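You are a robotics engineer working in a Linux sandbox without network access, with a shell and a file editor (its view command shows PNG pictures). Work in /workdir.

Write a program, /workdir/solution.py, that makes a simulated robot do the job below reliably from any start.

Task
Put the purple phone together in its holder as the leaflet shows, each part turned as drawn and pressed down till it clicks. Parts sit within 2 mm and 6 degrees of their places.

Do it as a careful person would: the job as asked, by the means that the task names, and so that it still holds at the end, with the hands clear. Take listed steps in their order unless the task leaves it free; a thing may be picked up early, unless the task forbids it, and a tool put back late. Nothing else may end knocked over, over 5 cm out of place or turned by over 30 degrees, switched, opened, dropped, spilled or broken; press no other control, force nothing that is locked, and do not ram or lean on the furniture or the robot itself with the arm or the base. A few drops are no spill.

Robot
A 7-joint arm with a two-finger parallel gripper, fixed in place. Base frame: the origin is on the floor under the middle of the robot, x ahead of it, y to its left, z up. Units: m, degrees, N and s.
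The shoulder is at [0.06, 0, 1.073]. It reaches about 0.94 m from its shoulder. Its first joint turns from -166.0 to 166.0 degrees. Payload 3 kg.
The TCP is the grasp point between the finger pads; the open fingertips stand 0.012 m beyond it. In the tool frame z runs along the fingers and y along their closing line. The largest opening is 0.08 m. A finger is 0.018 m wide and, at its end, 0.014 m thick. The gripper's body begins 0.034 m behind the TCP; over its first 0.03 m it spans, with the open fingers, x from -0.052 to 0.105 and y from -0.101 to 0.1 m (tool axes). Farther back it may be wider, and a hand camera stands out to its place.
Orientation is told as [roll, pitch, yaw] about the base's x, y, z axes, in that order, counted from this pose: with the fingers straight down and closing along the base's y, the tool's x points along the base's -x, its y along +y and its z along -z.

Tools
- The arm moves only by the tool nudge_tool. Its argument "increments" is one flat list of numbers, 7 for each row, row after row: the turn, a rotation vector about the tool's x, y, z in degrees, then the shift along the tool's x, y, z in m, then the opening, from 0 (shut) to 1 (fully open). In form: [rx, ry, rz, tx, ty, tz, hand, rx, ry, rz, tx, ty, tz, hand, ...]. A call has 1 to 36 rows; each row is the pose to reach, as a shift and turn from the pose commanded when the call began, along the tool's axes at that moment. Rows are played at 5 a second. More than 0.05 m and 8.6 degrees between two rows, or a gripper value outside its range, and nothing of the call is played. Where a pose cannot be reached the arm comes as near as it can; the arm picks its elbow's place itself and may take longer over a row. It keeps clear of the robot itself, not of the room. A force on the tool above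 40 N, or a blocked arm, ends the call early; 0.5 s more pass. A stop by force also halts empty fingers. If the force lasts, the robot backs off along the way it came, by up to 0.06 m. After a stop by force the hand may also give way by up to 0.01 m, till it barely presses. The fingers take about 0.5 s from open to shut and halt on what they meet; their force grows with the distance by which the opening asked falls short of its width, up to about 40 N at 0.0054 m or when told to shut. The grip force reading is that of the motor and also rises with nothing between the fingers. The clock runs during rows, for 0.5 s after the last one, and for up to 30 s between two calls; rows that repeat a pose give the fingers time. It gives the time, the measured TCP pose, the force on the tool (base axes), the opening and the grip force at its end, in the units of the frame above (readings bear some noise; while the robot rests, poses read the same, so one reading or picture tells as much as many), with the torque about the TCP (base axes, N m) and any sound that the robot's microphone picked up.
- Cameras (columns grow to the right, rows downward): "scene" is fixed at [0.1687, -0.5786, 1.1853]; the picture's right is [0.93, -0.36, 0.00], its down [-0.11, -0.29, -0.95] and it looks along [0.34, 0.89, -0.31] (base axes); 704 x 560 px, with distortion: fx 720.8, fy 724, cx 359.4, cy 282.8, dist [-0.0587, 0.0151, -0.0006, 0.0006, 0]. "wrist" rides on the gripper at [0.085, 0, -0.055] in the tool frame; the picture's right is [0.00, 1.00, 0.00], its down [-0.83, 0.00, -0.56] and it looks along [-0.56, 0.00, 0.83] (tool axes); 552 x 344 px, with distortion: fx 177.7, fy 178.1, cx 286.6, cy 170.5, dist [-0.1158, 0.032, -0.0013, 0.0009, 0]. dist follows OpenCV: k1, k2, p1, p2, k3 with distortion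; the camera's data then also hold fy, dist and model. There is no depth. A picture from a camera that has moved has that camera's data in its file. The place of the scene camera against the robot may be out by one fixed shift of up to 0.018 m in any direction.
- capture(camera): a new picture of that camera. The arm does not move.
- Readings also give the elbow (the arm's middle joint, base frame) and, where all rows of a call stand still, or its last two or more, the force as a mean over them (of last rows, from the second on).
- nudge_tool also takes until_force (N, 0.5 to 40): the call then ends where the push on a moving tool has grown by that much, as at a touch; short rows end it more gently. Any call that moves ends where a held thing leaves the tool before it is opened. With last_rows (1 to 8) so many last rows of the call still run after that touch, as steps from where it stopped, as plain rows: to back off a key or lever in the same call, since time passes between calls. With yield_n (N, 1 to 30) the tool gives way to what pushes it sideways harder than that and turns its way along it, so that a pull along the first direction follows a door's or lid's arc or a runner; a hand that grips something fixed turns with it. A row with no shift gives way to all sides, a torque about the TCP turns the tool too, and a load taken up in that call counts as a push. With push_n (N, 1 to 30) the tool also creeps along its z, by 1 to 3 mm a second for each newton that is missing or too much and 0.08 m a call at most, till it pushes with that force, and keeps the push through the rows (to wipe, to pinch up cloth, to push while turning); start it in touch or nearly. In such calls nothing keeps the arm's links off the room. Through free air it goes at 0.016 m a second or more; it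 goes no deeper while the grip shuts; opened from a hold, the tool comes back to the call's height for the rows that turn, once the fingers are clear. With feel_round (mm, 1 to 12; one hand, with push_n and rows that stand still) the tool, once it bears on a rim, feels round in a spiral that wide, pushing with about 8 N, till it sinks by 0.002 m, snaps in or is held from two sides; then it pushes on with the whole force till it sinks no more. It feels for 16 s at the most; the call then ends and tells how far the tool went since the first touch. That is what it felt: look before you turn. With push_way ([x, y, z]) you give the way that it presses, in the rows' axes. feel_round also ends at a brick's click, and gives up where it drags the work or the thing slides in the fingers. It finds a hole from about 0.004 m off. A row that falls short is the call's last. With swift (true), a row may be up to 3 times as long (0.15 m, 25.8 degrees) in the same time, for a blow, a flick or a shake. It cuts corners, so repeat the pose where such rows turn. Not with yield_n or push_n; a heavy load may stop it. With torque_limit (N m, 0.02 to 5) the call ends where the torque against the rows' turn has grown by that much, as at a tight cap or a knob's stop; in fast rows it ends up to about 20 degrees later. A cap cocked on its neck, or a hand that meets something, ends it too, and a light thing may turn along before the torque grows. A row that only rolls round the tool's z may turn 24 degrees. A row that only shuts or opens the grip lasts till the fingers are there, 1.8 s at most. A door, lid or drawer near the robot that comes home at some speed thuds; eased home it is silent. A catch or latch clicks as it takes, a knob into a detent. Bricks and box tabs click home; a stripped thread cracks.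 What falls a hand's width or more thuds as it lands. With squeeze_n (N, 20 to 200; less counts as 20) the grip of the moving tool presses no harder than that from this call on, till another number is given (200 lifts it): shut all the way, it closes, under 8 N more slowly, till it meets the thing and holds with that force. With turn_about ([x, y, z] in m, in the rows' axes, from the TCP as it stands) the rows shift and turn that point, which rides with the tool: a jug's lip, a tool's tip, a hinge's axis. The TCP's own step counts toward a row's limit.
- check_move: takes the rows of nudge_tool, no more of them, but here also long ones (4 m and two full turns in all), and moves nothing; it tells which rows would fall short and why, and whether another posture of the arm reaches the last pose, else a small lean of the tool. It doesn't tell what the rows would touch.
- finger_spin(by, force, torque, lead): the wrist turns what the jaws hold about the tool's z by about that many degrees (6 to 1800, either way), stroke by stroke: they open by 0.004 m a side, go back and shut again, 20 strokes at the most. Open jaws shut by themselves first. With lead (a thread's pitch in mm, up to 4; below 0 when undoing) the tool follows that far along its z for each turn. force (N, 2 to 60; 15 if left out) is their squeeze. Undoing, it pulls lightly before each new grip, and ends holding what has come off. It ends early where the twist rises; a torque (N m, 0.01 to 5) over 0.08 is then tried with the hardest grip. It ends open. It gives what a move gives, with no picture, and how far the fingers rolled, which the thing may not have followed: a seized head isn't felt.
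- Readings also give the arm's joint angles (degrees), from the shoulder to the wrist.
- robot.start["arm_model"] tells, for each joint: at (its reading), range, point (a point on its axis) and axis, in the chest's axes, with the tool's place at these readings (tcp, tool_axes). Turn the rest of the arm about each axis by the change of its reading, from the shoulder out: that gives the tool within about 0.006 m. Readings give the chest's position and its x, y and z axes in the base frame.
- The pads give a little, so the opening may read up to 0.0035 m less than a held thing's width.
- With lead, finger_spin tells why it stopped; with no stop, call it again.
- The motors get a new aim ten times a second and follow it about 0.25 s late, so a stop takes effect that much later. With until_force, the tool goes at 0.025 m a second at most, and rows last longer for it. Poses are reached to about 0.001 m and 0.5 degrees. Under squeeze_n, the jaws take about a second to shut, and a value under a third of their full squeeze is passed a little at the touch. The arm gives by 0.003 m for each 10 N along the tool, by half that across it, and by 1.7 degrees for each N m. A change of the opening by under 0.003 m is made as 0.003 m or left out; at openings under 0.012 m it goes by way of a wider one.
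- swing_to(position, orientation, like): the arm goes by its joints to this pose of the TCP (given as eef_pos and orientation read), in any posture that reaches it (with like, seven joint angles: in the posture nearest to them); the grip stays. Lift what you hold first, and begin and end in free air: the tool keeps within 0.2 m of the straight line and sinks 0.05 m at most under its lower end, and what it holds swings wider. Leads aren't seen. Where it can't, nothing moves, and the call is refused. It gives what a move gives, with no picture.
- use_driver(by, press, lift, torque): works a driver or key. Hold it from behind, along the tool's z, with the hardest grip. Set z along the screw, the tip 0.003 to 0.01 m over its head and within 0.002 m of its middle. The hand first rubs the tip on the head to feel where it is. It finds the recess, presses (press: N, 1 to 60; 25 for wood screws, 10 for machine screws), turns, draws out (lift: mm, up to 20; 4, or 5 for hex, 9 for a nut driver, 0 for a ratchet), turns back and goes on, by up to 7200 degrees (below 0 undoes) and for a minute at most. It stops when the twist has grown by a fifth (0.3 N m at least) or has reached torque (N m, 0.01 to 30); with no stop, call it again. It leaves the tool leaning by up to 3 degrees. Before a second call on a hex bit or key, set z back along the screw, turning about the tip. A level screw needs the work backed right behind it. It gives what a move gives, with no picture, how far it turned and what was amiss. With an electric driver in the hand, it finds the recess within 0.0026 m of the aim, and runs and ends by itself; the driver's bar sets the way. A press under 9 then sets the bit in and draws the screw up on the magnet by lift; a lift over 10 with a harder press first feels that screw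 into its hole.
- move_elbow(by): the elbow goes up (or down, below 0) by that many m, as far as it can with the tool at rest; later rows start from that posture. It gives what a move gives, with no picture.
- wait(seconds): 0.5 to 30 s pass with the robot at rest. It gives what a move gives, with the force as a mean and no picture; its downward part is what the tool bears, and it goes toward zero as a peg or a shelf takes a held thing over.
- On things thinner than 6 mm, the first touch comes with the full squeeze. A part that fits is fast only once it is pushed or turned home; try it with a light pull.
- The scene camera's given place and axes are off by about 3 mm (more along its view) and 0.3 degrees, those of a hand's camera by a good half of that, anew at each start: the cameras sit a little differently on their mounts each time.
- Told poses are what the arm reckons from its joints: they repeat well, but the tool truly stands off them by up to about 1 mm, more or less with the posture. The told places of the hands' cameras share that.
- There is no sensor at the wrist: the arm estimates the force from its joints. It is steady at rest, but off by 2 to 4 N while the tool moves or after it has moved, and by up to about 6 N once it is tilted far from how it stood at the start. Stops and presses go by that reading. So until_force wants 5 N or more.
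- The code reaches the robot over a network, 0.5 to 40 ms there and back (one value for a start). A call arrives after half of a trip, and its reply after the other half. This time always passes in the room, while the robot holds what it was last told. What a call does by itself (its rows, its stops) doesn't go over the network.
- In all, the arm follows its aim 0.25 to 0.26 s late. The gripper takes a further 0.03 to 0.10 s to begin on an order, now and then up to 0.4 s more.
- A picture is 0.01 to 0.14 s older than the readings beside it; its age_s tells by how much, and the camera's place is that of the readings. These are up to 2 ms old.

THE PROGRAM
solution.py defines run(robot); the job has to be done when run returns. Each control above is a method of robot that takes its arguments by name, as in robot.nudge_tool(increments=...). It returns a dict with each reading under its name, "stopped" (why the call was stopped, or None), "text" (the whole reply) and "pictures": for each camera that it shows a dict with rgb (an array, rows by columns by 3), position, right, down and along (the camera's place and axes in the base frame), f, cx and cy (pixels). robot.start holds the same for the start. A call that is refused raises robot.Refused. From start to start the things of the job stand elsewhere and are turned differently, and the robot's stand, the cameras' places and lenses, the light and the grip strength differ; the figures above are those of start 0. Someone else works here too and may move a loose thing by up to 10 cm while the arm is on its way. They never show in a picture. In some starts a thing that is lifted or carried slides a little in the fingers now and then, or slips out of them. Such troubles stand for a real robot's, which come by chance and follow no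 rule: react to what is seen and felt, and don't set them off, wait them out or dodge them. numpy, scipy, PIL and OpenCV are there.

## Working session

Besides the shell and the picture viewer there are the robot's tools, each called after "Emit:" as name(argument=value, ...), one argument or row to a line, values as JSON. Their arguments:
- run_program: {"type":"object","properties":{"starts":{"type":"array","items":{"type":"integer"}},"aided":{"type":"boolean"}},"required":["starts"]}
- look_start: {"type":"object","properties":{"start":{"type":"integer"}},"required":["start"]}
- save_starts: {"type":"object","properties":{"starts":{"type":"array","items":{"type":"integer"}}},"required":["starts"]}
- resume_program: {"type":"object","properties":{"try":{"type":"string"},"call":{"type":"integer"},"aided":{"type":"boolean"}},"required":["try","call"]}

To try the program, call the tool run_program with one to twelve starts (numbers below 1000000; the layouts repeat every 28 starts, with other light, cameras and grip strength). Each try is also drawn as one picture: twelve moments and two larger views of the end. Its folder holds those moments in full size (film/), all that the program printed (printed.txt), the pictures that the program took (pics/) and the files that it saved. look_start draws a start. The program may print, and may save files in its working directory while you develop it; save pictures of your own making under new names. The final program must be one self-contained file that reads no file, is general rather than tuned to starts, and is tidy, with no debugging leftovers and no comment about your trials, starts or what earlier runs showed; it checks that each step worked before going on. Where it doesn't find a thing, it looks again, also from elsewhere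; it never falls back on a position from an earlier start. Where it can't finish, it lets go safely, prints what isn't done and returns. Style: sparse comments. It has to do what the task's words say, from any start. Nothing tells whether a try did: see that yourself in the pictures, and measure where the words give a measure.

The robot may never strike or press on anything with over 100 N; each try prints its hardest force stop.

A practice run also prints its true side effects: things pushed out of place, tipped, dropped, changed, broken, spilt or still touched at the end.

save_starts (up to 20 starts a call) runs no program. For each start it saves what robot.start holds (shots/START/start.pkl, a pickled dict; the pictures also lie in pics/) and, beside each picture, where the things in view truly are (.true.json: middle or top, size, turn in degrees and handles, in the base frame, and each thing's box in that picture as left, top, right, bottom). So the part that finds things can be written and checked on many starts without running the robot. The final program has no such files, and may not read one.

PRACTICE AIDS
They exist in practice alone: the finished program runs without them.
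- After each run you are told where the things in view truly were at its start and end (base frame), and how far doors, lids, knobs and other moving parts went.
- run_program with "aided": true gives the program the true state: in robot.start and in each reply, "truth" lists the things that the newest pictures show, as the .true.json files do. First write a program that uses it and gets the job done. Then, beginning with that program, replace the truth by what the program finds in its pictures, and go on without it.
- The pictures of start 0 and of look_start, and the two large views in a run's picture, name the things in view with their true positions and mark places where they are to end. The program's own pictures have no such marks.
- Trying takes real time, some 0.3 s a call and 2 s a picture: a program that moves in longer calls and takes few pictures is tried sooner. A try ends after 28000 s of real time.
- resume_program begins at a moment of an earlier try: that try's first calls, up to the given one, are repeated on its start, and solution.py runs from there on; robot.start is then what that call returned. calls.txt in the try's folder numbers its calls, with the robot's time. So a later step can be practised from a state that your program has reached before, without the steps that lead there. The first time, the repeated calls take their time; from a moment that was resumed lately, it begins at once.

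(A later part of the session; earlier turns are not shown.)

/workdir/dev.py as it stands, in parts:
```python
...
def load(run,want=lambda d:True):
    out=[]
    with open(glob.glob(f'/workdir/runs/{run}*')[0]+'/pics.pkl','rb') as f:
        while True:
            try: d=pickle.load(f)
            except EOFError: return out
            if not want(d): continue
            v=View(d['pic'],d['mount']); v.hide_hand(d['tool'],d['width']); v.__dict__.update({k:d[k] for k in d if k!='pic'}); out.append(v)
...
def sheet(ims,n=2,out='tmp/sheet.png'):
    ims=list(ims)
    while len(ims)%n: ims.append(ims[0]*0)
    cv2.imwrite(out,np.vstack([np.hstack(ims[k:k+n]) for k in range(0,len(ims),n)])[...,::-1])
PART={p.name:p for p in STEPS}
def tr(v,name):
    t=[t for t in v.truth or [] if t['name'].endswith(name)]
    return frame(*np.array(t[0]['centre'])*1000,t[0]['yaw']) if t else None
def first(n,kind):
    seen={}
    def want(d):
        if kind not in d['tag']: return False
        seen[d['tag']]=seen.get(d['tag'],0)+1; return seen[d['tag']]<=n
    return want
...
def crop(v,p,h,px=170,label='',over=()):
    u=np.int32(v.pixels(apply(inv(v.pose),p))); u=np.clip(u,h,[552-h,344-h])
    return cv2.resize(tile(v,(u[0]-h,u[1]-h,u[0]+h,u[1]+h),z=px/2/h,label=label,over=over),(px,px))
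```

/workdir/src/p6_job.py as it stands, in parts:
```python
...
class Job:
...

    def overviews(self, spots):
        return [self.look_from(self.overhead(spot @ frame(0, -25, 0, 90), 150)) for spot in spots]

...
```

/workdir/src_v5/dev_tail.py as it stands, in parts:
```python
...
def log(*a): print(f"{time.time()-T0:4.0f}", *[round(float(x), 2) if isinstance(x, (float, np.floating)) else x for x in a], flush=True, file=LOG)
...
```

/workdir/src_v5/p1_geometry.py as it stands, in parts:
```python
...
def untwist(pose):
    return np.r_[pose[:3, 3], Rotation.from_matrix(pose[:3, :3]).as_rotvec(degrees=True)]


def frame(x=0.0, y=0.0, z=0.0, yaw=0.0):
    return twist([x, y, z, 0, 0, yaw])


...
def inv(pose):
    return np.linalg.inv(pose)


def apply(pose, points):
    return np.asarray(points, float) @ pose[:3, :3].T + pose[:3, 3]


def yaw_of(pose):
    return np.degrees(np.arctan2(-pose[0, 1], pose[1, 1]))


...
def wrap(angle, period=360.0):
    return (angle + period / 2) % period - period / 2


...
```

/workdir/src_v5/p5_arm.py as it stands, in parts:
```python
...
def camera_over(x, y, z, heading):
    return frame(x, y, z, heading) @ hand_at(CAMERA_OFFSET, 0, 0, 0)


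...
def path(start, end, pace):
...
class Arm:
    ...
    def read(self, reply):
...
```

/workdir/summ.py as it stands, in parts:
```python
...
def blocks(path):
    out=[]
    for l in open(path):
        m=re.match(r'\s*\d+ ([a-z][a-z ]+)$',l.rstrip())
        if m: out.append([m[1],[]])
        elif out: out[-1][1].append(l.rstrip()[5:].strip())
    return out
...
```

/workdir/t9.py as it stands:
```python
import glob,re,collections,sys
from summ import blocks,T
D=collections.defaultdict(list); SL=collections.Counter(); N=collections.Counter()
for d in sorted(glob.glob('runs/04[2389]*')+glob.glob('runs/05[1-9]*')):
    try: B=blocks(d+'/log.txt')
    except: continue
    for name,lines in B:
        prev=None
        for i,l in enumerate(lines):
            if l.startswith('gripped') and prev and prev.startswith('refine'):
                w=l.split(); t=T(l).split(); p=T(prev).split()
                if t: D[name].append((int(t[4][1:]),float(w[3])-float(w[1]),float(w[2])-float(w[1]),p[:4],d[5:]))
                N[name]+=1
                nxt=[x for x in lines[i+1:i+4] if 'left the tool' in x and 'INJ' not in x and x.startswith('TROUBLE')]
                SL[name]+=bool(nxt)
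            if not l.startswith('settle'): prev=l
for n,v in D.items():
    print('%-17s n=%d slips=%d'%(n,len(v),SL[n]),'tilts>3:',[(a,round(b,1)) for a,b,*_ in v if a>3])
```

```bash
cd /workdir && python3 - <<'E'
import glob,collections,re
for run in ('056','057','058','029','028','027','025'):
    D=collections.defaultdict(list)
    for d in glob.glob(f'runs/{run}*'):
        try: L=open(d+'/log.txt').read().split('\n')
        except: 
            try: L=open(d+'/printed.txt').read().split('\n')
            except: continue
        for l in L:
            if 'TRIAL' in l:
                w=l.split(); i=w.index('TRIAL')
                try: D[(w[i+1],w[i+2])].append((float(w[i+5]),float(w[i+6]),float(w[i+7])))
                except Exception as e: pass
    print(run)
    for k in sorted(D):
        v=D[k]; print('  ',k,len(v),'flip',sum(c>5 or b>35 for a,b,c in v),'tilt>8',sum(b>8 for a,b,c in v), 'tilt>3',sum(b>3 for a,b,c in v))
    if run=='058': break
E
python3 t9.py | cut -c1-260; cat x27.py | tail -25
```

```text
056
   ('link', 'B') 28 flip 0 tilt>8 6 tilt>3 12
   ('link', 'C') 45 flip 2 tilt>8 11 tilt>3 24
   ('link', 'D') 45 flip 2 tilt>8 12 tilt>3 17
   ('link', 'F') 38 flip 1 tilt>8 10 tilt>3 17
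   ('memory', 'B') 29 flip 2 tilt>8 2 tilt>3 11
   ('memory', 'C') 34 flip 3 tilt>8 5 tilt>3 10
   ('memory', 'D') 36 flip 1 tilt>8 1 tilt>3 15
   ('memory', 'F') 39 flip 0 tilt>8 4 tilt>3 11
   ('micro', 'B') 62 flip 1 tilt>8 2 tilt>3 17
   ('micro', 'C') 61 flip 0 tilt>8 4 tilt>3 17
   ('micro', 'D') 73 flip 0 tilt>8 0 tilt>3 19
   ('micro', 'F') 65 flip 0 tilt>8 2 tilt>3 23
057
   ('link', '3') 306 flip 0 tilt>8 0 tilt>3 0
   ('link', '5') 329 flip 0 tilt>8 0 tilt>3 0
   ('memory', '3') 71 flip 0 tilt>8 0 tilt>3 0
   ('memory', '5') 63 flip 0 tilt>8 0 tilt>3 0
   ('micro', '3') 180 flip 0 tilt>8 0 tilt>3 0
   ('micro', '5') 179 flip 0 tilt>8 0 tilt>3 0
058
   ('link', 'C') 168 flip 8 tilt>8 42 tilt>3 108
   ('memory', 'C') 136 flip 6 tilt>8 15 tilt>3 52
chassis           n=48 slips=2 tilts>3: []
port board        n=49 slips=0 tilts>3: [(4, 0.3), (4, 0.3), (4, 0.1), (4, 0.4), (4, 0.1), (4, 0.5), (5, 0.5), (5, 0.5), (4, 0.4), (4, 0.3), (4, 0.4)]
logic board       n=43 slips=0 tilts>3: []
headphone module  n=43 slips=0 tilts>3: [(6, 5.0), (5, 6.2), (5, 4.7), (4, 4.5), (5, 5.2), (4, 5.0), (6, 6.0), (7, 5.0), (11, 5.0), (18, 5.0), (5, 5.7), (8, 5.4), (13, 5.0), (4, 4.6), (4, 4.6), (4, 4.4), (4, 4.7), (4, 6.6)]
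ear speaker       n=41 slips=1 tilts>3: [(15, 3.9), (4, 5.0), (4, 4.5), (9, 4.9), (5, 5.0), (7, 6.0), (11, 4.0), (4, 5.1)]
selfie camera     n=42 slips=0 tilts>3: [(11, 3.7), (15, 4.6), (10, 6.2), (8, 6.4), (4, 6.6), (4, 4.9), (6, 3.9), (4, 6.0), (8, 5.1), (5, 5.0), (4, 5.5), (4, 4.8), (5, 3.9), (8, 6.7), (6, 4.9), (5, 5.0), (8, 5.7), (5, 4.9), (10, 3.8), (8, 5.8), (9, 5.0), (4, 5
coin motor        n=47 slips=1 tilts>3: [(24, 6.6), (4, 6.0), (10, 6.4), (4, 4.7), (5, 6.6), (4, 6.0), (10, 4.4), (4, 5.4)]
speaker block     n=49 slips=1 tilts>3: [(4, 0.3), (4, 0.3), (8, 0.3)]
square shield     n=42 slips=1 tilts>3: [(6, 0.2), (7, 0.2), (7, 0.3), (4, 0.2), (4, 0.5), (5, 0.2), (6, 0.4), (5, 0.2), (5, 0.4), (4, 0.2), (4, 0.4), (4, 0.5), (8, 0.2), (8, 0.3), (5, 0.3), (4, 0.0), (4, 0.1), (8, 0.2), (7, 0.2), (6, 0.2), (7, 0.2)]
zoom camera       n=42 slips=0 tilts>3: [(5, 4.9), (6, 6.0), (6, 5.5), (6, 4.8), (5, 5.6), (11, 5.0), (10, 4.0), (8, 5.5), (4, 5.2), (12, 5.0), (10, 5.0), (8, 4.7), (4, 4.8)]
wide camera       n=40 slips=1 tilts>3: [(5, 0.2), (5, 0.3), (7, 0.3), (7, -1.2), (5, 0.2), (5, 0.2), (4, 0.2), (4, 0.2), (6, 0.2), (6, 0.2), (5, 0.2), (5, 0.3)]
memory card       n=43 slips=0 tilts>3: [(9, 0.4), (9, 0.3), (9, 0.2), (9, 0.6), (5, 0.5), (4, 0.4), (4, 0.4), (49, 0.2), (11, 0.2), (11, 0.2), (10, 0.2), (99, 0.2), (6, 0.6), (8, 0.2), (6, 0.2), (10, 0.3), (102, 0.2), (10, 0.2)]
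micro sim         n=43 slips=4 tilts>3: [(8, 0.3), (5, 0.2), (9, 0.2), (10, 0.5), (7, 0.2), (4, 0.4), (6, 0.2), (5, 0.2), (5, 0.2), (5, 0.2), (9, 0.2), (10, 0.2), (9, 0.2), (8, 0.2), (11, 0.3), (8, 0.2), (7, 0.3), (9, 0.2)]
long shield       n=40 slips=1 tilts>3: [(8, 0.4), (9, 0.2), (9, 0.4), (9, 0.2), (9, 0.2), (7, 0.2), (10, 0.2), (8, 0.4), (6, 0.2), (10, 0.2), (11, 0.4), (7, 0.2), (7, 0.2), (8, 0.2), (8, 0.4), (6, 0.2)]
link board        n=39 slips=1 tilts>3: [(11, 0.1), (7, 0.1), (7, 0.2), (10, 0.0), (11, 0.2), (5, 0.2), (94, 0.4), (6, 0.1), (5, 0.3), (9, 0.2), (4, 0.3), (9, 0.2), (7, 0.4), (11, 0.0), (5, 0.2), (10, 0.2), (95, 0.0), (9, 0.4), (90, 0.4), (11, 0.4), (8, 0.2)]
pouch battery     n=33 slips=1 tilts>3: []
        for k in range(150):
            if time.time() - T0 > 1300: return
            e = frame(*rng.normal(0, 0.25, 2), 0, rng.normal(0, 0.5)); tool = base @ e; up = frame(z=12) @ tool
            step = int(rng.choice([3, 5])); mode = rng.choice(["shut", "step20", "step200"])
            extra = [[], [80], [30, 5], [80, 80]][rng.integers(4)]
            gaps = [arm.gap] * 3 + list(extra) + [w + step + 3.7]
            rows(arm, [up] * len(gaps), gaps, squeeze_n=200)
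            want = w + step + 0.2; g = arm.width - np.floor(arm.width - want); 
            if arm.width - g < 2.5: arm.stroke(arm.width + 3); g = arm.width - np.floor(arm.width - want)
            rows(arm, [up, frame(z=4) @ tool, tool, tool, tool], [g] * 5, squeeze_n=200)
            t0 = tilt_now(name); w0 = arm.width; off = (inv(base) @ arm.pose)[1, 3]
            if t0[0] > 5: log("KNOCK", name); break
            arm.stroke(arm.width - step); w1 = arm.width; t1 = tilt_now(name)
            if mode != "shut": rows(arm, [tool], [w1 - 3], squeeze_n=int(mode[4:])); 
            tm = tilt_now(name); wm = arm.width
            rows(arm, [tool], [0], squeeze_n=20); w2 = arm.width; t2 = tilt_now(name)
            drift = (t2[1] - home) * [1, 1, 0]
            if t2[0] < 15 and abs((inv(base)[:3, :3] @ drift)[0]) > 1.6:
                back = frame(*-drift * 0.8) @ tool
                rows(arm, [frame(z=2) @ tool, frame(z=2) @ back, frame(z=0.4) @ back, frame(z=0.4) @ back], [0] * 4)
            rows(arm, [arm.aim], [w + 5], squeeze_n=20); t3 = tilt_now(name)
            log("TRIAL", name.split()[0], step, mode, "%.2f %.2f %.2f %.2f %.2f" % (w0 - w - step, w1 - w, wm - w, w2 - w, off), t1[0], tm[0], t2[0], t3[0], k)
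            if t3[0] > 5 or np.linalg.norm(t3[1] - home) > 4: break
        arm.stroke(w + 12); s.rise()
Job.run = xrun
```

```bash
cd /workdir && python3 summ.py 055_start68 "link" 3800; python3 summ.py 055_start86 "link" 2600
```

```text
== runs/055_start68
search [-0. -1.  0. -0.] 0.98
refine [ 0.07 -0.9   0.14  0.13] 0.93 T<0.4 0.4 -0.1 y0 t0>
gripped 15 12.2 15.0 T<-5.6 1.4 -1.4 y177 t95>
TROUBLE the link board is not held by its sides T<180.5 -165.3 -3.8 y177 t95>
changes [(187.0, -164.0, 46), (186.0, -167.0, 30), (186.0, -170.0, 18), (255.0, -298.0, 22), (20.0, -47.0, 30)] T<179.5 -165.3 -4.8 y0 t90>
close [ 181.3  -165.57    3.      0.63] [0.79, 0.71, 0.69, 0.62] T<-1.8 0.3 -7.8 y-1 t90>
locate None [ 178.53 -165.4    -3.93   -4.45] 9.85 silver L 0.75 F 0.81 S 0.22 False False C -0.3 T<0.9 0.2 -0.9 y5 t90>
locate [15.  11.   0.5  0.   2.3] [ 177.32 -165.     -7.44   87.77] 12.72 mat L 0.7 F 0.0 S 0.04 False False C -0.3 T<-0.2 -2.2 2.6 y-88 t90>
locate [ 2.3 11.   0.3  0.  15. ] [ 185.83 -180.83   -2.68  -89.56] 12.85 mat L 0.38 F 0.0 S 0.04 False False C -0.3 T<-15.6 -6.2 -2.1 y90 t90>
locate [15.   2.3  0.3  0.  11. ] [ 200.2  -183.15   11.25    0.55] 10.5 mat L 0.49 F 0.0 S 0.01 False False C -0.3 T<-20.5 18.1 -16.0 y-0 t90>
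fitted False [ 178.53 -165.4    -3.93   -4.45] 9.85 0.2 T<0.9 0.2 -0.9 y5 t90>
weighed 0.45 46.34
close [ 255.04 -294.6     3.     71.6 ] [0.16, 0.23, 0.16, 0.15] T<98.9 112.5 -7.8 y-71 t90>
weighed 0.0 22.24
close [ 21.97 -48.93   3.     1.87] [0.28, 0.61, 0.61, 0.67] T<153.6 -121.4 -7.8 y-2 t90>
locate [15.  11.   0.5  0.   2.3] [ 19.03 -38.08  -3.19   0.29] 8.93 silver L 0.56 F 0.0 S 0.15 False False C 0.54 T<159.8 -128.0 -1.6 y-0 t90>
locate [ 2.3 11.   0.3  0.  15. ] [  4.88 -48.54  10.1   89.69] 0.0 silver L 0.5 F 0.0 S 0.09 False False C 0.47 T<-115.8 -175.2 -14.9 y-90 t90>
locate [15.   2.3  0.3  0.  11. ] [ 18.24 -46.84   8.74   1.05] 8.46 silver L 0.15 F 0.0 S 0.13 False False C 0.41 T<159.0 -121.4 -13.5 y-1 t90>
fitted True [ 19.03 -38.08  -3.19   0.29] 8.93 0.43 T<159.8 -128.0 -1.6 y-0 t90>
weighed 0.65 30.07
free grip [  0.16  -9.64  -0.49 -14.25 -18.07 -89.  ] 15 4.93 False
felt -0.21 True
gripped 15 0.0 15.0 T<159.8 -128.0 -1.6 y-0 t90>
TROUBLE the link board is not held by its sides T<179.5 -165.3 -4.8 y0 t90>
changes [(-12.0, -27.0, 31), (-27.0, -27.0, 33), (20.0, -46.0, 18), (-46.0, -27.0, 22), (-17.0, -8.0, 16)] T<179.5 -165.3 -4.8 y0 t90>
close [-16.84 -39.87 -13.8    0.63] [0.43, 0.56, 0.52, 0.53] T<194.9 -127.6 9.0 y-1 t90>
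locate None [-38.97 -19.64   4.64  93.17] 0.0 mat L 0.48 F 0.08 S 0.03 False False C -0.3 T<-157.5 -210.1 -9.4 y-93 t90>
locate [15.  11.   0.5  0.   2.3] [ -8.79 -38.26  -3.47  -0.33] 9.3 table L 0.51 F 0.0 S 0.13 False False C -0.05 T<189.0 -125.9 -1.3 y0 t90>
locate [ 2.3 11.   0.3  0.  15. ] [-17.63 -26.43 -10.55  90.3 ] 9.79 table L 0.56 F 0.0 S 0.22 True False C 0.29 T<-139.9 -196.4 5.7 y-90 t90>
locate [15.   2.3  0.3  0.  11. ] [-12.67 -13.18   2.11  -1.33] 10.92 table L 0.46 F 0.0 S 0.1 False False C -0.3 T<195.6 -147.6 -6.9 y1 t90>
fitted True [ -8.79 -38.26  -3.47  -0.33] 9.3 0.17 T<189.0 -125.9 -1.3 y0 t90>
weighed 0.4 31.6
close [  3.17 -48.79   3.     1.87] [0.28, 0.62, 0.61, 0.67] T<172.4 -122.2 -7.8 y-2 t90>
locate [15.  11.   0.5  0.   2.3] [ 13.69 -38.01  -4.4   -0.55] 12.37 silver L 0.57 F 0.0 S 0.12 False False C 0.53 T<167.0 -125.6 -0.4 y1 t90>
locate [ 2.3 11.   0.3  0.  15. ] [  2.79 -48.12   9.59  89.18] 0.0 silver L 0.5 F 0.0 S 0.17 False False C 0.4 T<-114.6 -178.4 -14.4 y-89 t90>
locate [15.   2.3  0.3  0.  11. ] [ -8.71 -48.98  -3.07  -0.66] 0.0 silver L 0.44 F 0.0 S 0.27 False False C 0.18 T<189.5 -114.1 -1.7 y1 t90>
fitted True [ 13.69 -38.01  -4.4   -0.55] 12.37 0.42 T<167.0 -125.6 -0.4 y1 t90>
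weighed 0.42 0
close [ 34.43  -3.29 -13.8    0.63] [0.34, 0.61, 0.52, 0.51] T<143.3 -163.6 9.0 y-1 t90>
locate None [ 48.4  -20.97   1.21   0.29] 0.0 mat L 0.34 F 0.0 S 0.21 False False C -0.3 T<130.3 -145.0 -6.0 y-0 t90>
locate [15.  11.   0.5  0.   2.3] [38.07 -3.24 -1.42  0.82] 6.84 table 
== runs/055_start86
search [1.5 0.5 0.  0. ] 0.98
refine [1.53 0.15 1.04 0.06] 0.9 T<-0.3 -0.1 -0.0 y-0 t0>
gripped 15 10.4 15.4 T<4.0 -0.5 6.1 y180 t90>
TROUBLE the link board is not held by its sides T<180.4 -134.4 4.2 y-175 t90>
changes [(199.0, -140.0, 55), (176.0, -131.0, 39), (179.0, -134.0, 33), (179.0, -138.0, 33), (178.0, -134.0, 30)] T<180.4 -134.4 4.2 y49 t90>
close [ 179.86 -133.57    3.      7.09] [0.7, 0.65, 0.64, 0.62] T<0.4 -0.9 1.2 y42 t90>
locate None [ 179.86 -133.23    3.05    8.96] 20.34 silver L 0.68 F 0.71 S 0.18 False False C -0.3 T<0.3 -1.3 1.2 y40 t90>
locate [15.  11.   0.5  0.   2.3] [ 180.95 -133.18   -1.74    2.65] 0.0 mat L 0.56 F 0.0 S 0.02 False False C -0.3 T<-0.7 -1.2 6.0 y46 t90>
locate [ 2.3 11.   0.3  0.  15. ] [ 191.94 -143.39   14.69  -85.59] 0.0 mat L 0.47 F 0.0 S 0.01 False False C -0.3 T<-9.8 -10.9 -10.5 y135 t90>
locate [15.   2.3  0.3  0.  11. ] [ 184.27 -145.59  -16.8     5.87] 0.0 mat L 0.48 F 0.0 S 0.13 True False C 0.31 T<-2.7 11.5 21.0 y43 t90>
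fitted False [ 179.86 -133.23    3.05    8.96] 20.34 0.17 T<0.3 -1.3 1.2 y40 t90>
weighed 0.42 39.74
close [ 180.64 -133.61    3.      7.09] [0.79, 0.78, 0.69, 0.6] T<-0.4 -0.8 1.2 y42 t90>
locate None [ 179.98 -133.53    3.15    4.69] 18.18 silver L 0.7 F 0.74 S 0.16 False False C -0.3 T<0.3 -0.9 1.1 y44 t90>
locate [15.  11.   0.5  0.   2.3] [ 179.74 -133.73    4.01  -86.37] 0.0 mat L 0.68 F 0.0 S 0.01 False False C -0.3 T<0.7 0.6 0.2 y135 t90>
locate [ 2.3 11.   0.3  0.  15. ] [ 176.79 -148.23   -6.26   95.95] 13.94 mat L 0.38 F 0.0 S 0.04 False False C -0.3 T<13.4 -5.0 10.5 y-47 t90>
locate [15.   2.3  0.3  0.  11. ] [ 190.68 -142.3     9.63    5.  ] 0.0 mat L 0.36 F 0.0 S 0.01 False False C -0.3 T<-9.6 8.7 -5.4 y44 t90>
fitted False [ 179.98 -133.53    3.15    4.69] 18.18 0.17 T<0.3 -0.9 1.1 y44 t90>
weighed 0.42 39.74
sighted [ 250.   -123.     -8.      0.63] 0.75 T<-69.8 -10.7 12.2 y48 t90>
close [ 249.   -136.     -8.      9.78] [0.68, 0.67, 0.69, 0.7] T<-67.4 13.2 12.2 y39 t90>
locate None [ 249.02 -127.25   -0.51    1.91] 20.04 mat L 0.71 F 0.33 S 0.09 False False C 0.15 T<-68.9 -4.9 4.7 y47 t90>
locate [15.  11.   0.5  0.   2.3] [ 247.95 -127.68    0.03    5.69] 23.77 mat L 0.69 F 0.0 S 0.08 False False C 0.33 T<-67.9 -0.0 4.2 y43 t90>
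locate [ 2.3 11.   0.3  0.  15. ] [ 247.36 -131.09  -11.89  -83.78] 7.12 mat L 0.44 F 0.0 S 0.11 True False C -0.3 T<-3.9 -67.0 16.1 y133 t90>
locate [15.   2.3  0.3  0.  11. ] [ 246.35 -127.26   -3.87    5.01] 0.0 mat L 0.32 F 0.0 S 0.18 True False C 0.15 T<-66.4 -1.4 8.1 y44 t90>
fitted True [ 247.95 -127.68    0.03    5.69] 23.77 0.36 T<-6
```

```bash
cd /workdir && cat > t15.py <<'E'
from dev import *
ims=[]
for run in ('048_start41','055_start68','055_start86'):
    V=load(run,first(3,'link board inspect'))
    p=tr(V[0],'link board')
    for v in V[:3]:
        p=tr(v,'link board')
        ims.append(crop(v,p[:3,3],45,px=360,label=run))
sheet(ims,3)
E
python3 t15.py
```

```text
(no output)
```

View /workdir/tmp/sheet.png

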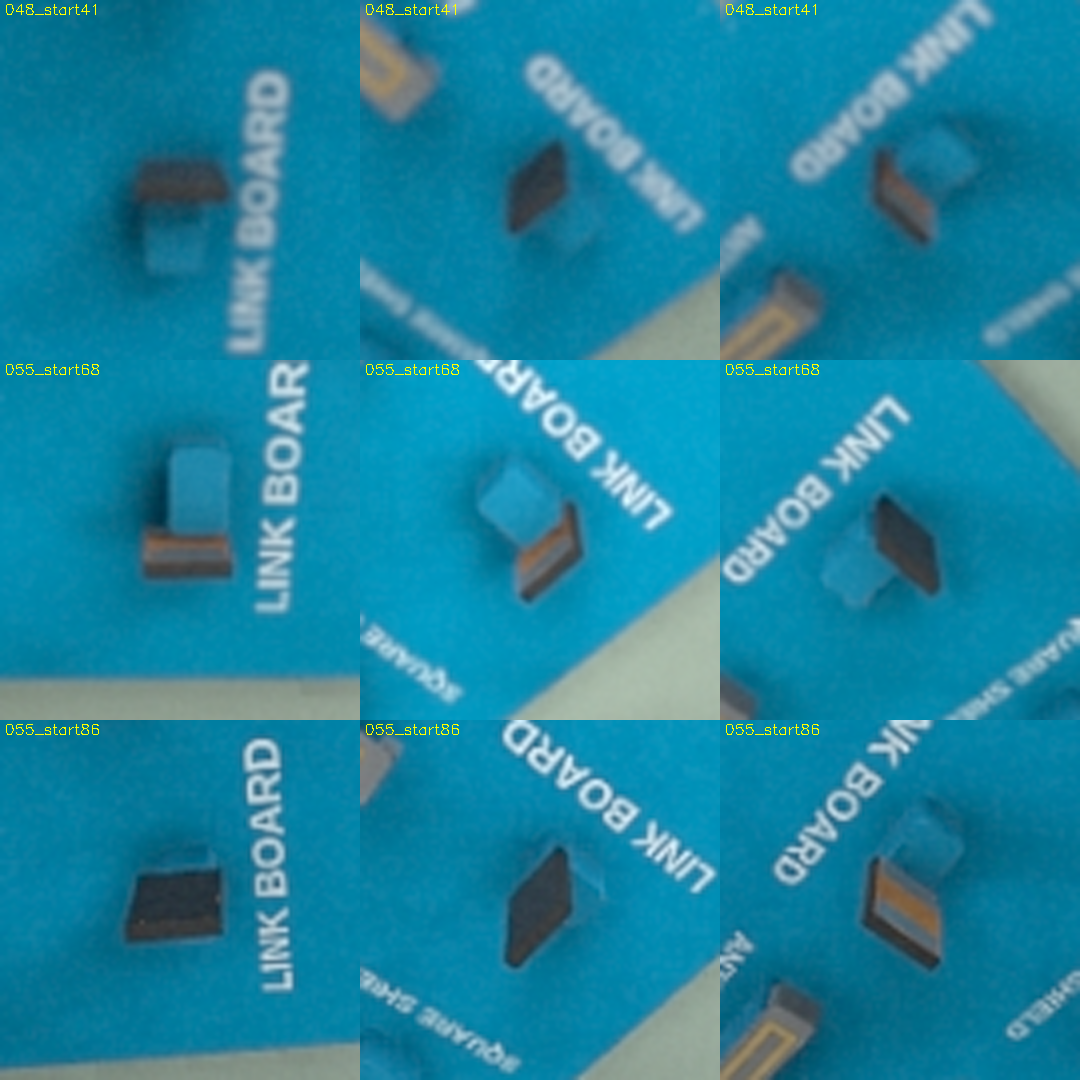

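```bash
cd /workdir && python3 - <<'E'
import glob,collections,re,numpy as np
R=[]
for d in glob.glob('runs/057*'):
    prev=None
    for l in open(d+'/log.txt'):
        if 'TRIAL' in l:
            w=l.split(); i=w.index('TRIAL'); w=w[i+1:]
            name,step,mode=w[:3]; w0,w1,wm,w2,off,t1,tm,t2,t3,k=map(float,w[3:13])
            dlt=off-prev if (k>0 and prev is not None) else np.nan
            prev=off; R.append((name,w1,dlt,t1,t2,t3,k))
for name in ('link','memory','micro'):
    A=np.array([r[1:] for r in R if r[0]==name])
    print(name,len(A),'first trials',[(a[0],a[2],a[3]) for a in A if a[5]==0])
    for lo,hi in ((-1,.1),(.1,.4),(.4,2)):
        s=''
        for a,b in ((0,.15),(.15,.3),(.3,.5),(.5,.8),(.8,3)):
            m=(A[:,0]>lo)&(A[:,0]<=hi)&(np.abs(A[:,1])>=a)&(np.abs(A[:,1])<b)
            s+=' | %3d f%d t8:%2d s1:%2d'%(m.sum(),((A[m,4]>5)|(A[m,3]>35)).sum(),(A[m,3]>8).sum(),(A[m,2]>3).sum())
        print('  land',lo,hi,s)
E
python3 - <<'E'
import sys; sys.path.insert(0,'/workdir')
import pickle,glob
f=open(glob.glob('/workdir/runs/055_start68*')[0]+'/pics.pkl','rb')
for i in range(30): d=pickle.load(f)
print(d['truth'][:2])
E
for r in 04[28] 055; do grep -l "." runs/${r}*/log.txt | while read f; do python3 - $f <<'E'
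import sys
from summ import blocks
for n,L in blocks(sys.argv[1]):
    if n=='micro sim' and any('left the tool' in l for l in L[:8]): print(sys.argv[1],[l[:110] for l in L[:7] if not l.startswith(('search','settle'))])
E
done; done
```

```text
link 635 first trials [(np.float64(0.3), np.float64(0.0), np.float64(3.0)), (np.float64(0.8), np.float64(0.0), np.float64(9.0)), (np.float64(0.8), np.float64(0.0), np.float64(5.0)), (np.float64(1.0), np.float64(0.0), np.float64(0.0)), (np.float64(1.1), np.float64(0.0), np.float64(8.0)), (np.float64(0.6), np.float64(0.0), np.float64(4.0)), (np.float64(0.9), np.float64(0.0), np.float64(10.0)), (np.float64(0.4), np.float64(0.0), np.float64(4.0))]
  land -1 0.1  |   0 f0 t8: 0 s1: 0 |   4 f0 t8: 0 s1: 0 |   0 f0 t8: 0 s1: 0 |   4 f0 t8: 0 s1: 0 |   2 f0 t8: 1 s1: 0
  land 0.1 0.4  |  35 f0 t8: 1 s1: 1 |  29 f0 t8: 4 s1: 0 |  29 f0 t8: 0 s1: 0 |  36 f1 t8: 5 s1: 4 |  14 f0 t8: 0 s1: 1
  land 0.4 2  | 120 f2 t8:32 s1: 1 | 117 f0 t8:17 s1: 0 |  81 f0 t8:15 s1: 0 |  96 f1 t8:26 s1: 2 |  60 f1 t8:15 s1: 0
memory 134 first trials [(np.float64(0.6), np.float64(0.0), np.float64(5.0)), (np.float64(0.9), np.float64(0.0), np.float64(15.0)), (np.float64(0.8), np.float64(0.0), np.float64(13.0)), (np.float64(0.3), np.float64(0.0), np.float64(10.0)), (np.float64(0.8), np.float64(0.0), np.float64(10.0)), (np.float64(0.2), np.float64(0.0), np.float64(1.0)), (np.float64(0.4), np.float64(0.0), np.float64(9.0)), (np.float64(1.0), np.float64(0.0), np.float64(0.0))]
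  land -1 0.1  |   0 f0 t8: 0 s1: 0 |   1 f0 t8: 0 s1: 0 |   1 f0 t8: 0 s1: 0 |   0 f0 t8: 0 s1: 0 |   1 f0 t8: 1 s1: 0
  land 0.1 0.4  |   8 f0 t8: 1 s1: 0 |   8 f1 t8: 3 s1: 0 |   6 f0 t8: 2 s1: 0 |   3 f0 t8: 0 s1: 0 |   3 f0 t8: 1 s1: 0
  land 0.4 2  |  26 f0 t8: 6 s1: 0 |  15 f0 t8: 5 s1: 0 |  25 f2 t8:12 s1: 0 |  21 f2 t8:11 s1: 2 |   8 f2 t8: 3 s1: 0
micro 359 first trials [(np.float64(0.9), np.float64(0.0), np.float64(10.0)), (np.float64(1.0), np.float64(0.0), np.float64(0.0)), (np.float64(0.7), np.float64(0.0), np.float64(10.0)), (np.float64(0.5), np.float64(0.0), np.float64(1.0)), (np.float64(0.7), np.float64(0.0), np.float64(1.0)), (np.float64(0.4), np.float64(0.0), np.float64(12.0)), (np.float64(0.5), np.float64(0.0), np.float64(9.0)), (np.float64(0.4), np.float64(0.0), np.float64(0.0))]
  land -1 0.1  |   3 f0 t8: 0 s1: 0 |   5 f0 t8: 0 s1: 0 |   4 f0 t8: 0 s1: 0 |   0 f0 t8: 0 s1: 0 |   0 f0 t8: 0 s1: 0
  land 0.1 0.4  |  13 f0 t8: 2 s1: 0 |  16 f0 t8: 0 s1: 0 |   8 f0 t8: 1 s1: 0 |   7 f0 t8: 0 s1: 0 |   4 f0 t8: 0 s1: 0
  land 0.4 2  |  85 f2 t8:11 s1: 0 |  57 f0 t8:13 s1: 0 |  50 f1 t8:10 s1: 0 |  63 f0 t8:14 s1: 0 |  36 f1 t8: 9 s1: 0
[{'name': 'phone chassis', 'centre': [0.575, 0.36, 0.758], 'size': [0.14, 0.066, 0.008], 'yaw': -90.0, 'tilt': 0, 'foot_top_z': [0.754, 0.762]}, {'name': 'logic board', 'centre': [0.575, 0.364, 0.758], 'size': [0.1, 0.058, 0.004], 'yaw': -90.0, 'tilt': 0, 'foot_top_z': [0.756, 0.76]}]
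runs/048_start60/log.txt ['refine [ 0.79 -0.96  0.93  0.35] 0.82 T<-1.0 0.5 -1.3 y-0 t0>', 'gripped 12 11.0 12.4 T<1.3 0.3 -1.5 y-0 t0>', '>> stopped in row 2: the held thing left the tool; the commande None [] [0.2, 0.7, -1.3] [45.3, 19.6, 6.5, 148', 'TROUBLE stopped in row 2: the held thing left the tool; the commanded pose is now the measured one T<237.3 -10', 'small [0.8270218372344971, 0.8205022215843201] [219.88 -44.29  -2.8  -12.04] 0.54']
runs/055_start66/log.txt ['refine [ 0.81 -0.11 -0.15 -0.28] 0.81 T<0.6 -1.0 -1.0 y0 t0>', 'gripped 12 11.0 12.2 T<0.7 0.0 -1.2 y0 t0>', '>> stopped in row 2: the held thing left the tool; the commande None [] [0.0, -2.9, 0.1] [13.9, 24.3, -6.0, 13', 'TROUBLE stopped in row 2: the held thing left the tool; the commanded pose is now the measured one T<255.5 -78', 'small [0.8471194505691528, 0.8371022343635559] [221.   -25.39  -2.8    5.04] 0.57']
runs/055_start84/log.txt ['refine [-0.28 -1.06  0.19  0.39] 0.82 T<-0.1 -0.5 -0.8 y0 t0>', 'gripped 12 11.0 12.4 T<-0.1 -0.5 -0.9 y0 t0>', '>> stopped in row 10: the held thing left the tool; the command None [] [0.2, -0.4, -1.2] [37.7, 31.6, -9.4, 1', 'TROUBLE stopped in row 10: the held thing left the tool; the commanded pose is now the measured one T<95.2 -81', 'small [0.8370723128318787, 0.8458577990531921] [228.12 -46.23  -2.8    4.54] 0.61']
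```

```bash
cd /workdir && cat mk.py bench.py; ls -la tmp/*.pkl; du -sh runs; df -h . | tail -1; cat x24.py; python3 summ.py 055_start67 memory 100000 | grep -E "free|felt|gripped|slid|fitted" | cut -c1-150 | head -24
```

```text
from dev import *
import os
out=[]
for d in sorted(glob.glob('runs/03[7-9]*')+glob.glob('runs/04[02-9]*')):
    if not os.path.exists(d+'/pics.pkl'): continue
    recs=[]
    with open(d+'/pics.pkl','rb') as f:
        while True:
            try: r=pickle.load(f)
            except EOFError: break
            recs.append(r if 'inspect' in r['tag'] else None)
    i=0; seen=[]
    while i<len(recs)-2:
        g=recs[i:i+3]
        if all(g) and len({r['tag'] for r in g})==1:
            hs=[wrap(yaw_of(r['tool'])-yaw_of(r['phone'])) for r in g]
            if abs(wrap(hs[1]-135))<8 and abs(wrap(hs[2]-45))<8 and abs(wrap(hs[0]-135))>8:
                name=g[0]['tag'][:-8]; p=PART[name]
                r=g[1]; cam=r['tool']@inv(frame(yaw=135)@camera_over(-45-.5*p.size,0,0,0)); spot=cam[:2,3]
                t=[t for t in r['truth'] or [] if t['name'].endswith(name)]
                T=(np.array(t[0]['centre'])*1000,t[0]['yaw'],t[0]['tilt']) if t else None
                key=(name,spot,T and T[2])
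                if not any(k[0]==name and np.hypot(*(k[1]-spot))<6 and k[2]==key[2] for k in seen):
                    seen.append(key)
                    for r in g: r['truth']=None; r['pic']={k:v for k,v in r['pic'].items()}
                    out.append(dict(run=d[5:],name=name,spot=spot,T=T,views=g))
                i+=3; continue
        i+=1
pickle.dump(out,open('tmp/set.pkl','wb'))
import collections
c=collections.Counter((o['name'],'?' if o['T'] is None else 'neg' if np.hypot(*(o['T'][0][:2]-o['spot']))>10+PART[o['name']].size else 'up' if o['T'][2]<60 else 'side' if o['T'][2]<120 else 'down') for o in out)
for n in PART: print(n,{k[1]:v for k,v in c.items() if k[0]==n})
print(len(out))
from dev import *
import dev
POS={63:'down',**{k:'up' for k in (69,73,92,96,100,148,149,150,154,155,201,204,205,207,208,209,214,248,265)}}
def kind(o):
    if o['k']==122: return 'up'
    if o['T'] is None: return 'up' if o['name']=='back shell' and o['k']!=99 else POS.get(o['k'],'neg')
    return 'neg' if np.hypot(*(o['T'][0][:2]-o['spot']))>10+PART[o['name']].size else 'up' if o['T'][2]<60 else 'side' if o['T'][2]<120 else 'down'
def run_case(o):
    vs=views_of(o); J=job(vs[0],o['name']); it=iter(vs); J.look_from=lambda *a:next(it); J.overhead=lambda *a:None
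    g=o['T'][0][:2]+[2,-2] if o['T'] is not None and kind(o)!='neg' else o['spot']
    return vs,J.inspect(PART[o['name']],frame(*g,vs[0].phone[2,3]-4))
if __name__=='__main__':
    exec(sys.argv[1],dev.__dict__); cv2.setNumThreads(1)
    sel=eval('lambda o,K:'+sys.argv[2]); L=[]; dev.log=lambda *a:L.append(a); res={}
    for o in cases():
        K=kind(o)
        if not sel(o,K): continue
        L.clear(); t=time.time(); vs,(ly,pose,sc)=run_case(o); p=PART[o['name']]; tag=''
        if K!='neg':
            if bool(ly.tumbled)!=(K!='up'): tag+='!'
            if o['T'] is not None:
                e=np.hypot(*(apply(pose,[0,0,ly.body[6]/2])[:2]-o['T'][0][:2]))
                if e>2.5: tag+=f'e{e:.0f}'
                if K=='up' and 'coin' not in p.name and abs(wrap(yaw_of(pose)-o['T'][1],90 if 'camera' in p.name else 180))>6: tag+='y'
                if K=='up' and abs(tilt_of(pose)-o['T'][2])>6: tag+='t'
            if tag: tag=f"({o['k']}{K[0]}{tag})"
        res.setdefault(o['name'],{}).setdefault(K!='neg',[]).append(f"{sc*100:.0f}{tag}")
    for n in PART:
        if n in res: print(n[:8],' '.join(res[n].get(True,[])),'| neg',' '.join(sorted(res[n].get(False,[]),key=lambda s:-int(s))[:5]))
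-rw-r--r-- 1 agent agent    219085 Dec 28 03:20 tmp/feat.pkl
-rw-r--r-- 1 agent agent    148968 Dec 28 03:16 tmp/hyp.pkl
-rw-r--r-- 1 agent agent 479813088 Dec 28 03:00 tmp/set.pkl
-rw-r--r-- 1 agent agent  24640368 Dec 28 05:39 tmp/surveys.pkl
16G	runs
/dev/vda        252G   18G   64G  22% /

DROPPED=set(); RNG=[]; FLIP=0.25; RATE=0.4
_place=Job.place
def place(self,part,held):
    if not RNG: RNG.append(np.random.default_rng(int(self.mats["small"][0,3]*1000)))
    if part.name not in DROPPED:
        DROPPED.add(part.name)
        if part.is_card or RNG[0].random()<RATE:
            if part.size<30 and not part.is_card and RNG[0].random()<FLIP: self.turn_over(part); raise Trouble("INJECTED flip")
            INJECT.update(drop=RNG[0].uniform(0,.9),width=self.arm.width)
    _place(self,part,held)
Job.place=place
_install=Job.install
def install(self,part):
    try: _install(self,part)
    except Trouble as e:
        log("  GIVEUP",e)
        if part.name in("chassis","logic board"): raise
Job.install=install
ATTEMPTS=14
gripped 11 7.6 11.2 T<0.4 -1.8 5.0 y0 t102>
fitted True [ 306.72 -125.74   -5.72    6.39] 15.4 0.61 T<0.3 0.6 -0.8 y-1 t131>
free grip [ 0.17  3.84 -2.71 -5.41 -0.92 90.9 ] 15 3.74 False
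felt 0.53 True
gripped 15 10.8 15.3 T<-0.1 -2.4 -3.8 y-2 t180>
fitted True [ 306.25 -127.95  -10.48    4.51] 0.0 0.81 T<-0.3 -0.2 -0.0 y-0 t180>
slid [ 21.4  -23.79   0.    -3.02] to [ 329.46 -149.98  -10.48    1.49] T<-16.1 17.3 -0.0 y1 t180>
fitted True [ 313.58 -133.64  -10.8     3.65] 0.0 0.81 T<-0.6 0.6 0.3 y-2 t180>
slid [17.99 -0.67  0.   -2.14] to [ 331.57 -133.16  -10.8     1.51] T<-7.7 0.2 0.3 y-0 t180>
fitted True [ 323.73 -132.86  -10.8     1.58] 0.0 0.83 T<0.2 -0.3 0.3 y-1 t180>
slid [ 8.   -0.02  0.   -0.1 ] to [ 331.73 -132.66  -10.8     1.49] T<-2.8 0.6 0.3 y-0 t180>
fitted True [ 328.55 -132.25  -10.46    1.26] 0.0 0.8 T<0.4 0.1 -0.0 y-0 t180>
free grip [  4.27  -0.    -0.3   18.82  -0.   179.01] 11 1.88 True
felt 0.73 False
gripped 11 0.0 15.7 T<-0.6 1.1 1.0 y1 t179>
fitted True [ 327.84 -131.88  -10.33    2.23] 0.0 0.82 T<0.1 -0.2 -0.2 y-0 t180>
free grip [  5.96   0.    -0.42  18.82  -0.   179.01] 11 2.0 True
felt 0.56 False
gripped 11 0.0 15.7 T<0.1 0.8 0.8 y1 t178>
fitted True [ 326.75 -130.87  -11.22    3.27] 0.0 0.8 T<1.2 -0.3 0.7 y-0 t180>
slid [ 5.48 -5.82  0.   -1.37] to [ 332.56 -136.37  -11.22    1.9 ] T<-2.5 4.3 0.7 y0 t180>
fitted True [ 329.64 -132.75  -10.46    3.03] 0.0 0.78 T<0.3 0.6 -0.0 y-1 t180>
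free grip [ 16.47  -0.    -1.11  -0.   -12.    -0.  ] 11 2.7 False
felt 2.44 False
```

```bash
cd /workdir && cp -r src src_v6 && mkdir -p tmp/cases && cat > mk2.py <<'E'
# one file per close look: 3 close views + before/after overviews
from dev import *
import os,collections
def build(d):
    recs=[]; out=[]; seen=[]; before={}; after={}; prev=None
    with open(d+'/pics.pkl','rb') as f:
        while True:
            try: r=pickle.load(f)
            except EOFError: break
            name=r['tag'].rsplit(' ',1)[0]; k=r['tag'].split()[-1]
            if k=='overviews':
                b=before.setdefault(name,[])
                if len(b)<2: b.append(r)
                else:
                    for i in (0,1):
                        if np.abs(untwist(inv(b[i]['tool'])@r['tool'])).max()<2.5: after.setdefault(name,{})[i]=r
                for n in list(before):
                    if n!=name: before.pop(n); after.pop(n,None)
            recs=(recs+[r])[-3:] if k=='inspect' else []
            if len(recs)==3:
                g=recs; hs=[wrap(yaw_of(r['tool'])-yaw_of(r['phone'])) for r in g]
                if abs(wrap(hs[1]-135))<8 and abs(wrap(hs[2]-45))<8 and abs(wrap(hs[0]-135))>8:
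                    recs=[]; p=PART[name]
                    r=g[1]; cam=r['tool']@inv(frame(yaw=135)@camera_over(-45-.5*p.size,0,0,0)); spot=cam[:2,3]
                    t=[t for t in r['truth'] or [] if t['name'].endswith(name)]
                    T=(np.array(t[0]['centre'])*1000,t[0]['yaw'],t[0]['tilt']) if t else None
                    key=(name,spot,T and T[2])
                    if len(after.get(name,{}))==2 and not any(k[0]==name and np.hypot(*(k[1]-spot))<6 and k[2]==key[2] for k in seen):
                        seen.append(key); strip=lambda r:dict(r,truth=None)
                        o=dict(run=d[5:],name=name,spot=spot,T=T,views=[strip(r) for r in g],before=[strip(r) for r in before[name]],after=[strip(after[name][i]) for i in (0,1)])
                        fn='tmp/cases/%s_%02d.pkl'%(d[5:].replace('start',''),len(seen)); pickle.dump(o,open(fn,'wb'))
                        out.append(dict(fn=fn,name=name,spot=spot,T=T,local=apply(inv(r['phone']),[*spot,0])[:2]))
    return out
idx=pickle.load(open('tmp/idx.pkl','rb')) if os.path.exists('tmp/idx.pkl') else []
for pat in sys.argv[1:]:
    for d in sorted(glob.glob('runs/'+pat+'*')):
        if os.path.exists(d+'/pics.pkl'): idx+=build(d)
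pickle.dump(idx,open('tmp/idx.pkl','wb'))
c=collections.Counter((o['name'],'?' if o['T'] is None else 'neg' if np.hypot(*(o['T'][0][:2]-o['spot']))>10+PART[o['name']].size else 'up' if o['T'][2]<60 else 'side' if o['T'][2]<120 else 'down') for o in idx)
for n in PART: print(n,{k[1]:v for k,v in c.items() if k[0]==n})
print(len(idx))
E
rm -f tmp/idx.pkl tmp/set.pkl; time python3 mk2.py '03[79]' '04[02-8]' '05[1-5]'
```

```text
chassis {'up': 11, 'neg': 1}
port board {'up': 10, 'down': 6, 'side': 1, 'neg': 4}
logic board {'neg': 10, 'up': 13}
headphone module {'down': 5, 'up': 6, 'side': 4, 'neg': 13}
ear speaker {'side': 3, 'down': 1, 'up': 7}
selfie camera {'up': 8, 'side': 2}
coin motor {'up': 4, 'side': 3, 'neg': 9, 'down': 1}
speaker block {'up': 7, 'side': 4, 'down': 2}
square shield {'up': 10, 'neg': 31, 'side': 2, 'down': 1}
zoom camera {'down': 2, 'up': 7, 'side': 2}
wide camera {'side': 2, 'down': 9, 'up': 6}
memory card {'neg': 6, 'up': 39, 'down': 11}
micro sim {'down': 19, 'up': 40, 'neg': 1}
long shield {'side': 1, 'up': 9, 'neg': 38, 'down': 1}
link board {'neg': 48, 'up': 8, 'down': 8, 'side': 7}
pouch battery {'neg': 1, 'up': 7}
antenna cover {'?': 51}
charging coil {'?': 8}
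back shell {'?': 17}
camera bezel {'?': 67}
594
real	0m6.119s
user	0m2.165s
sys	0m3.746s
```

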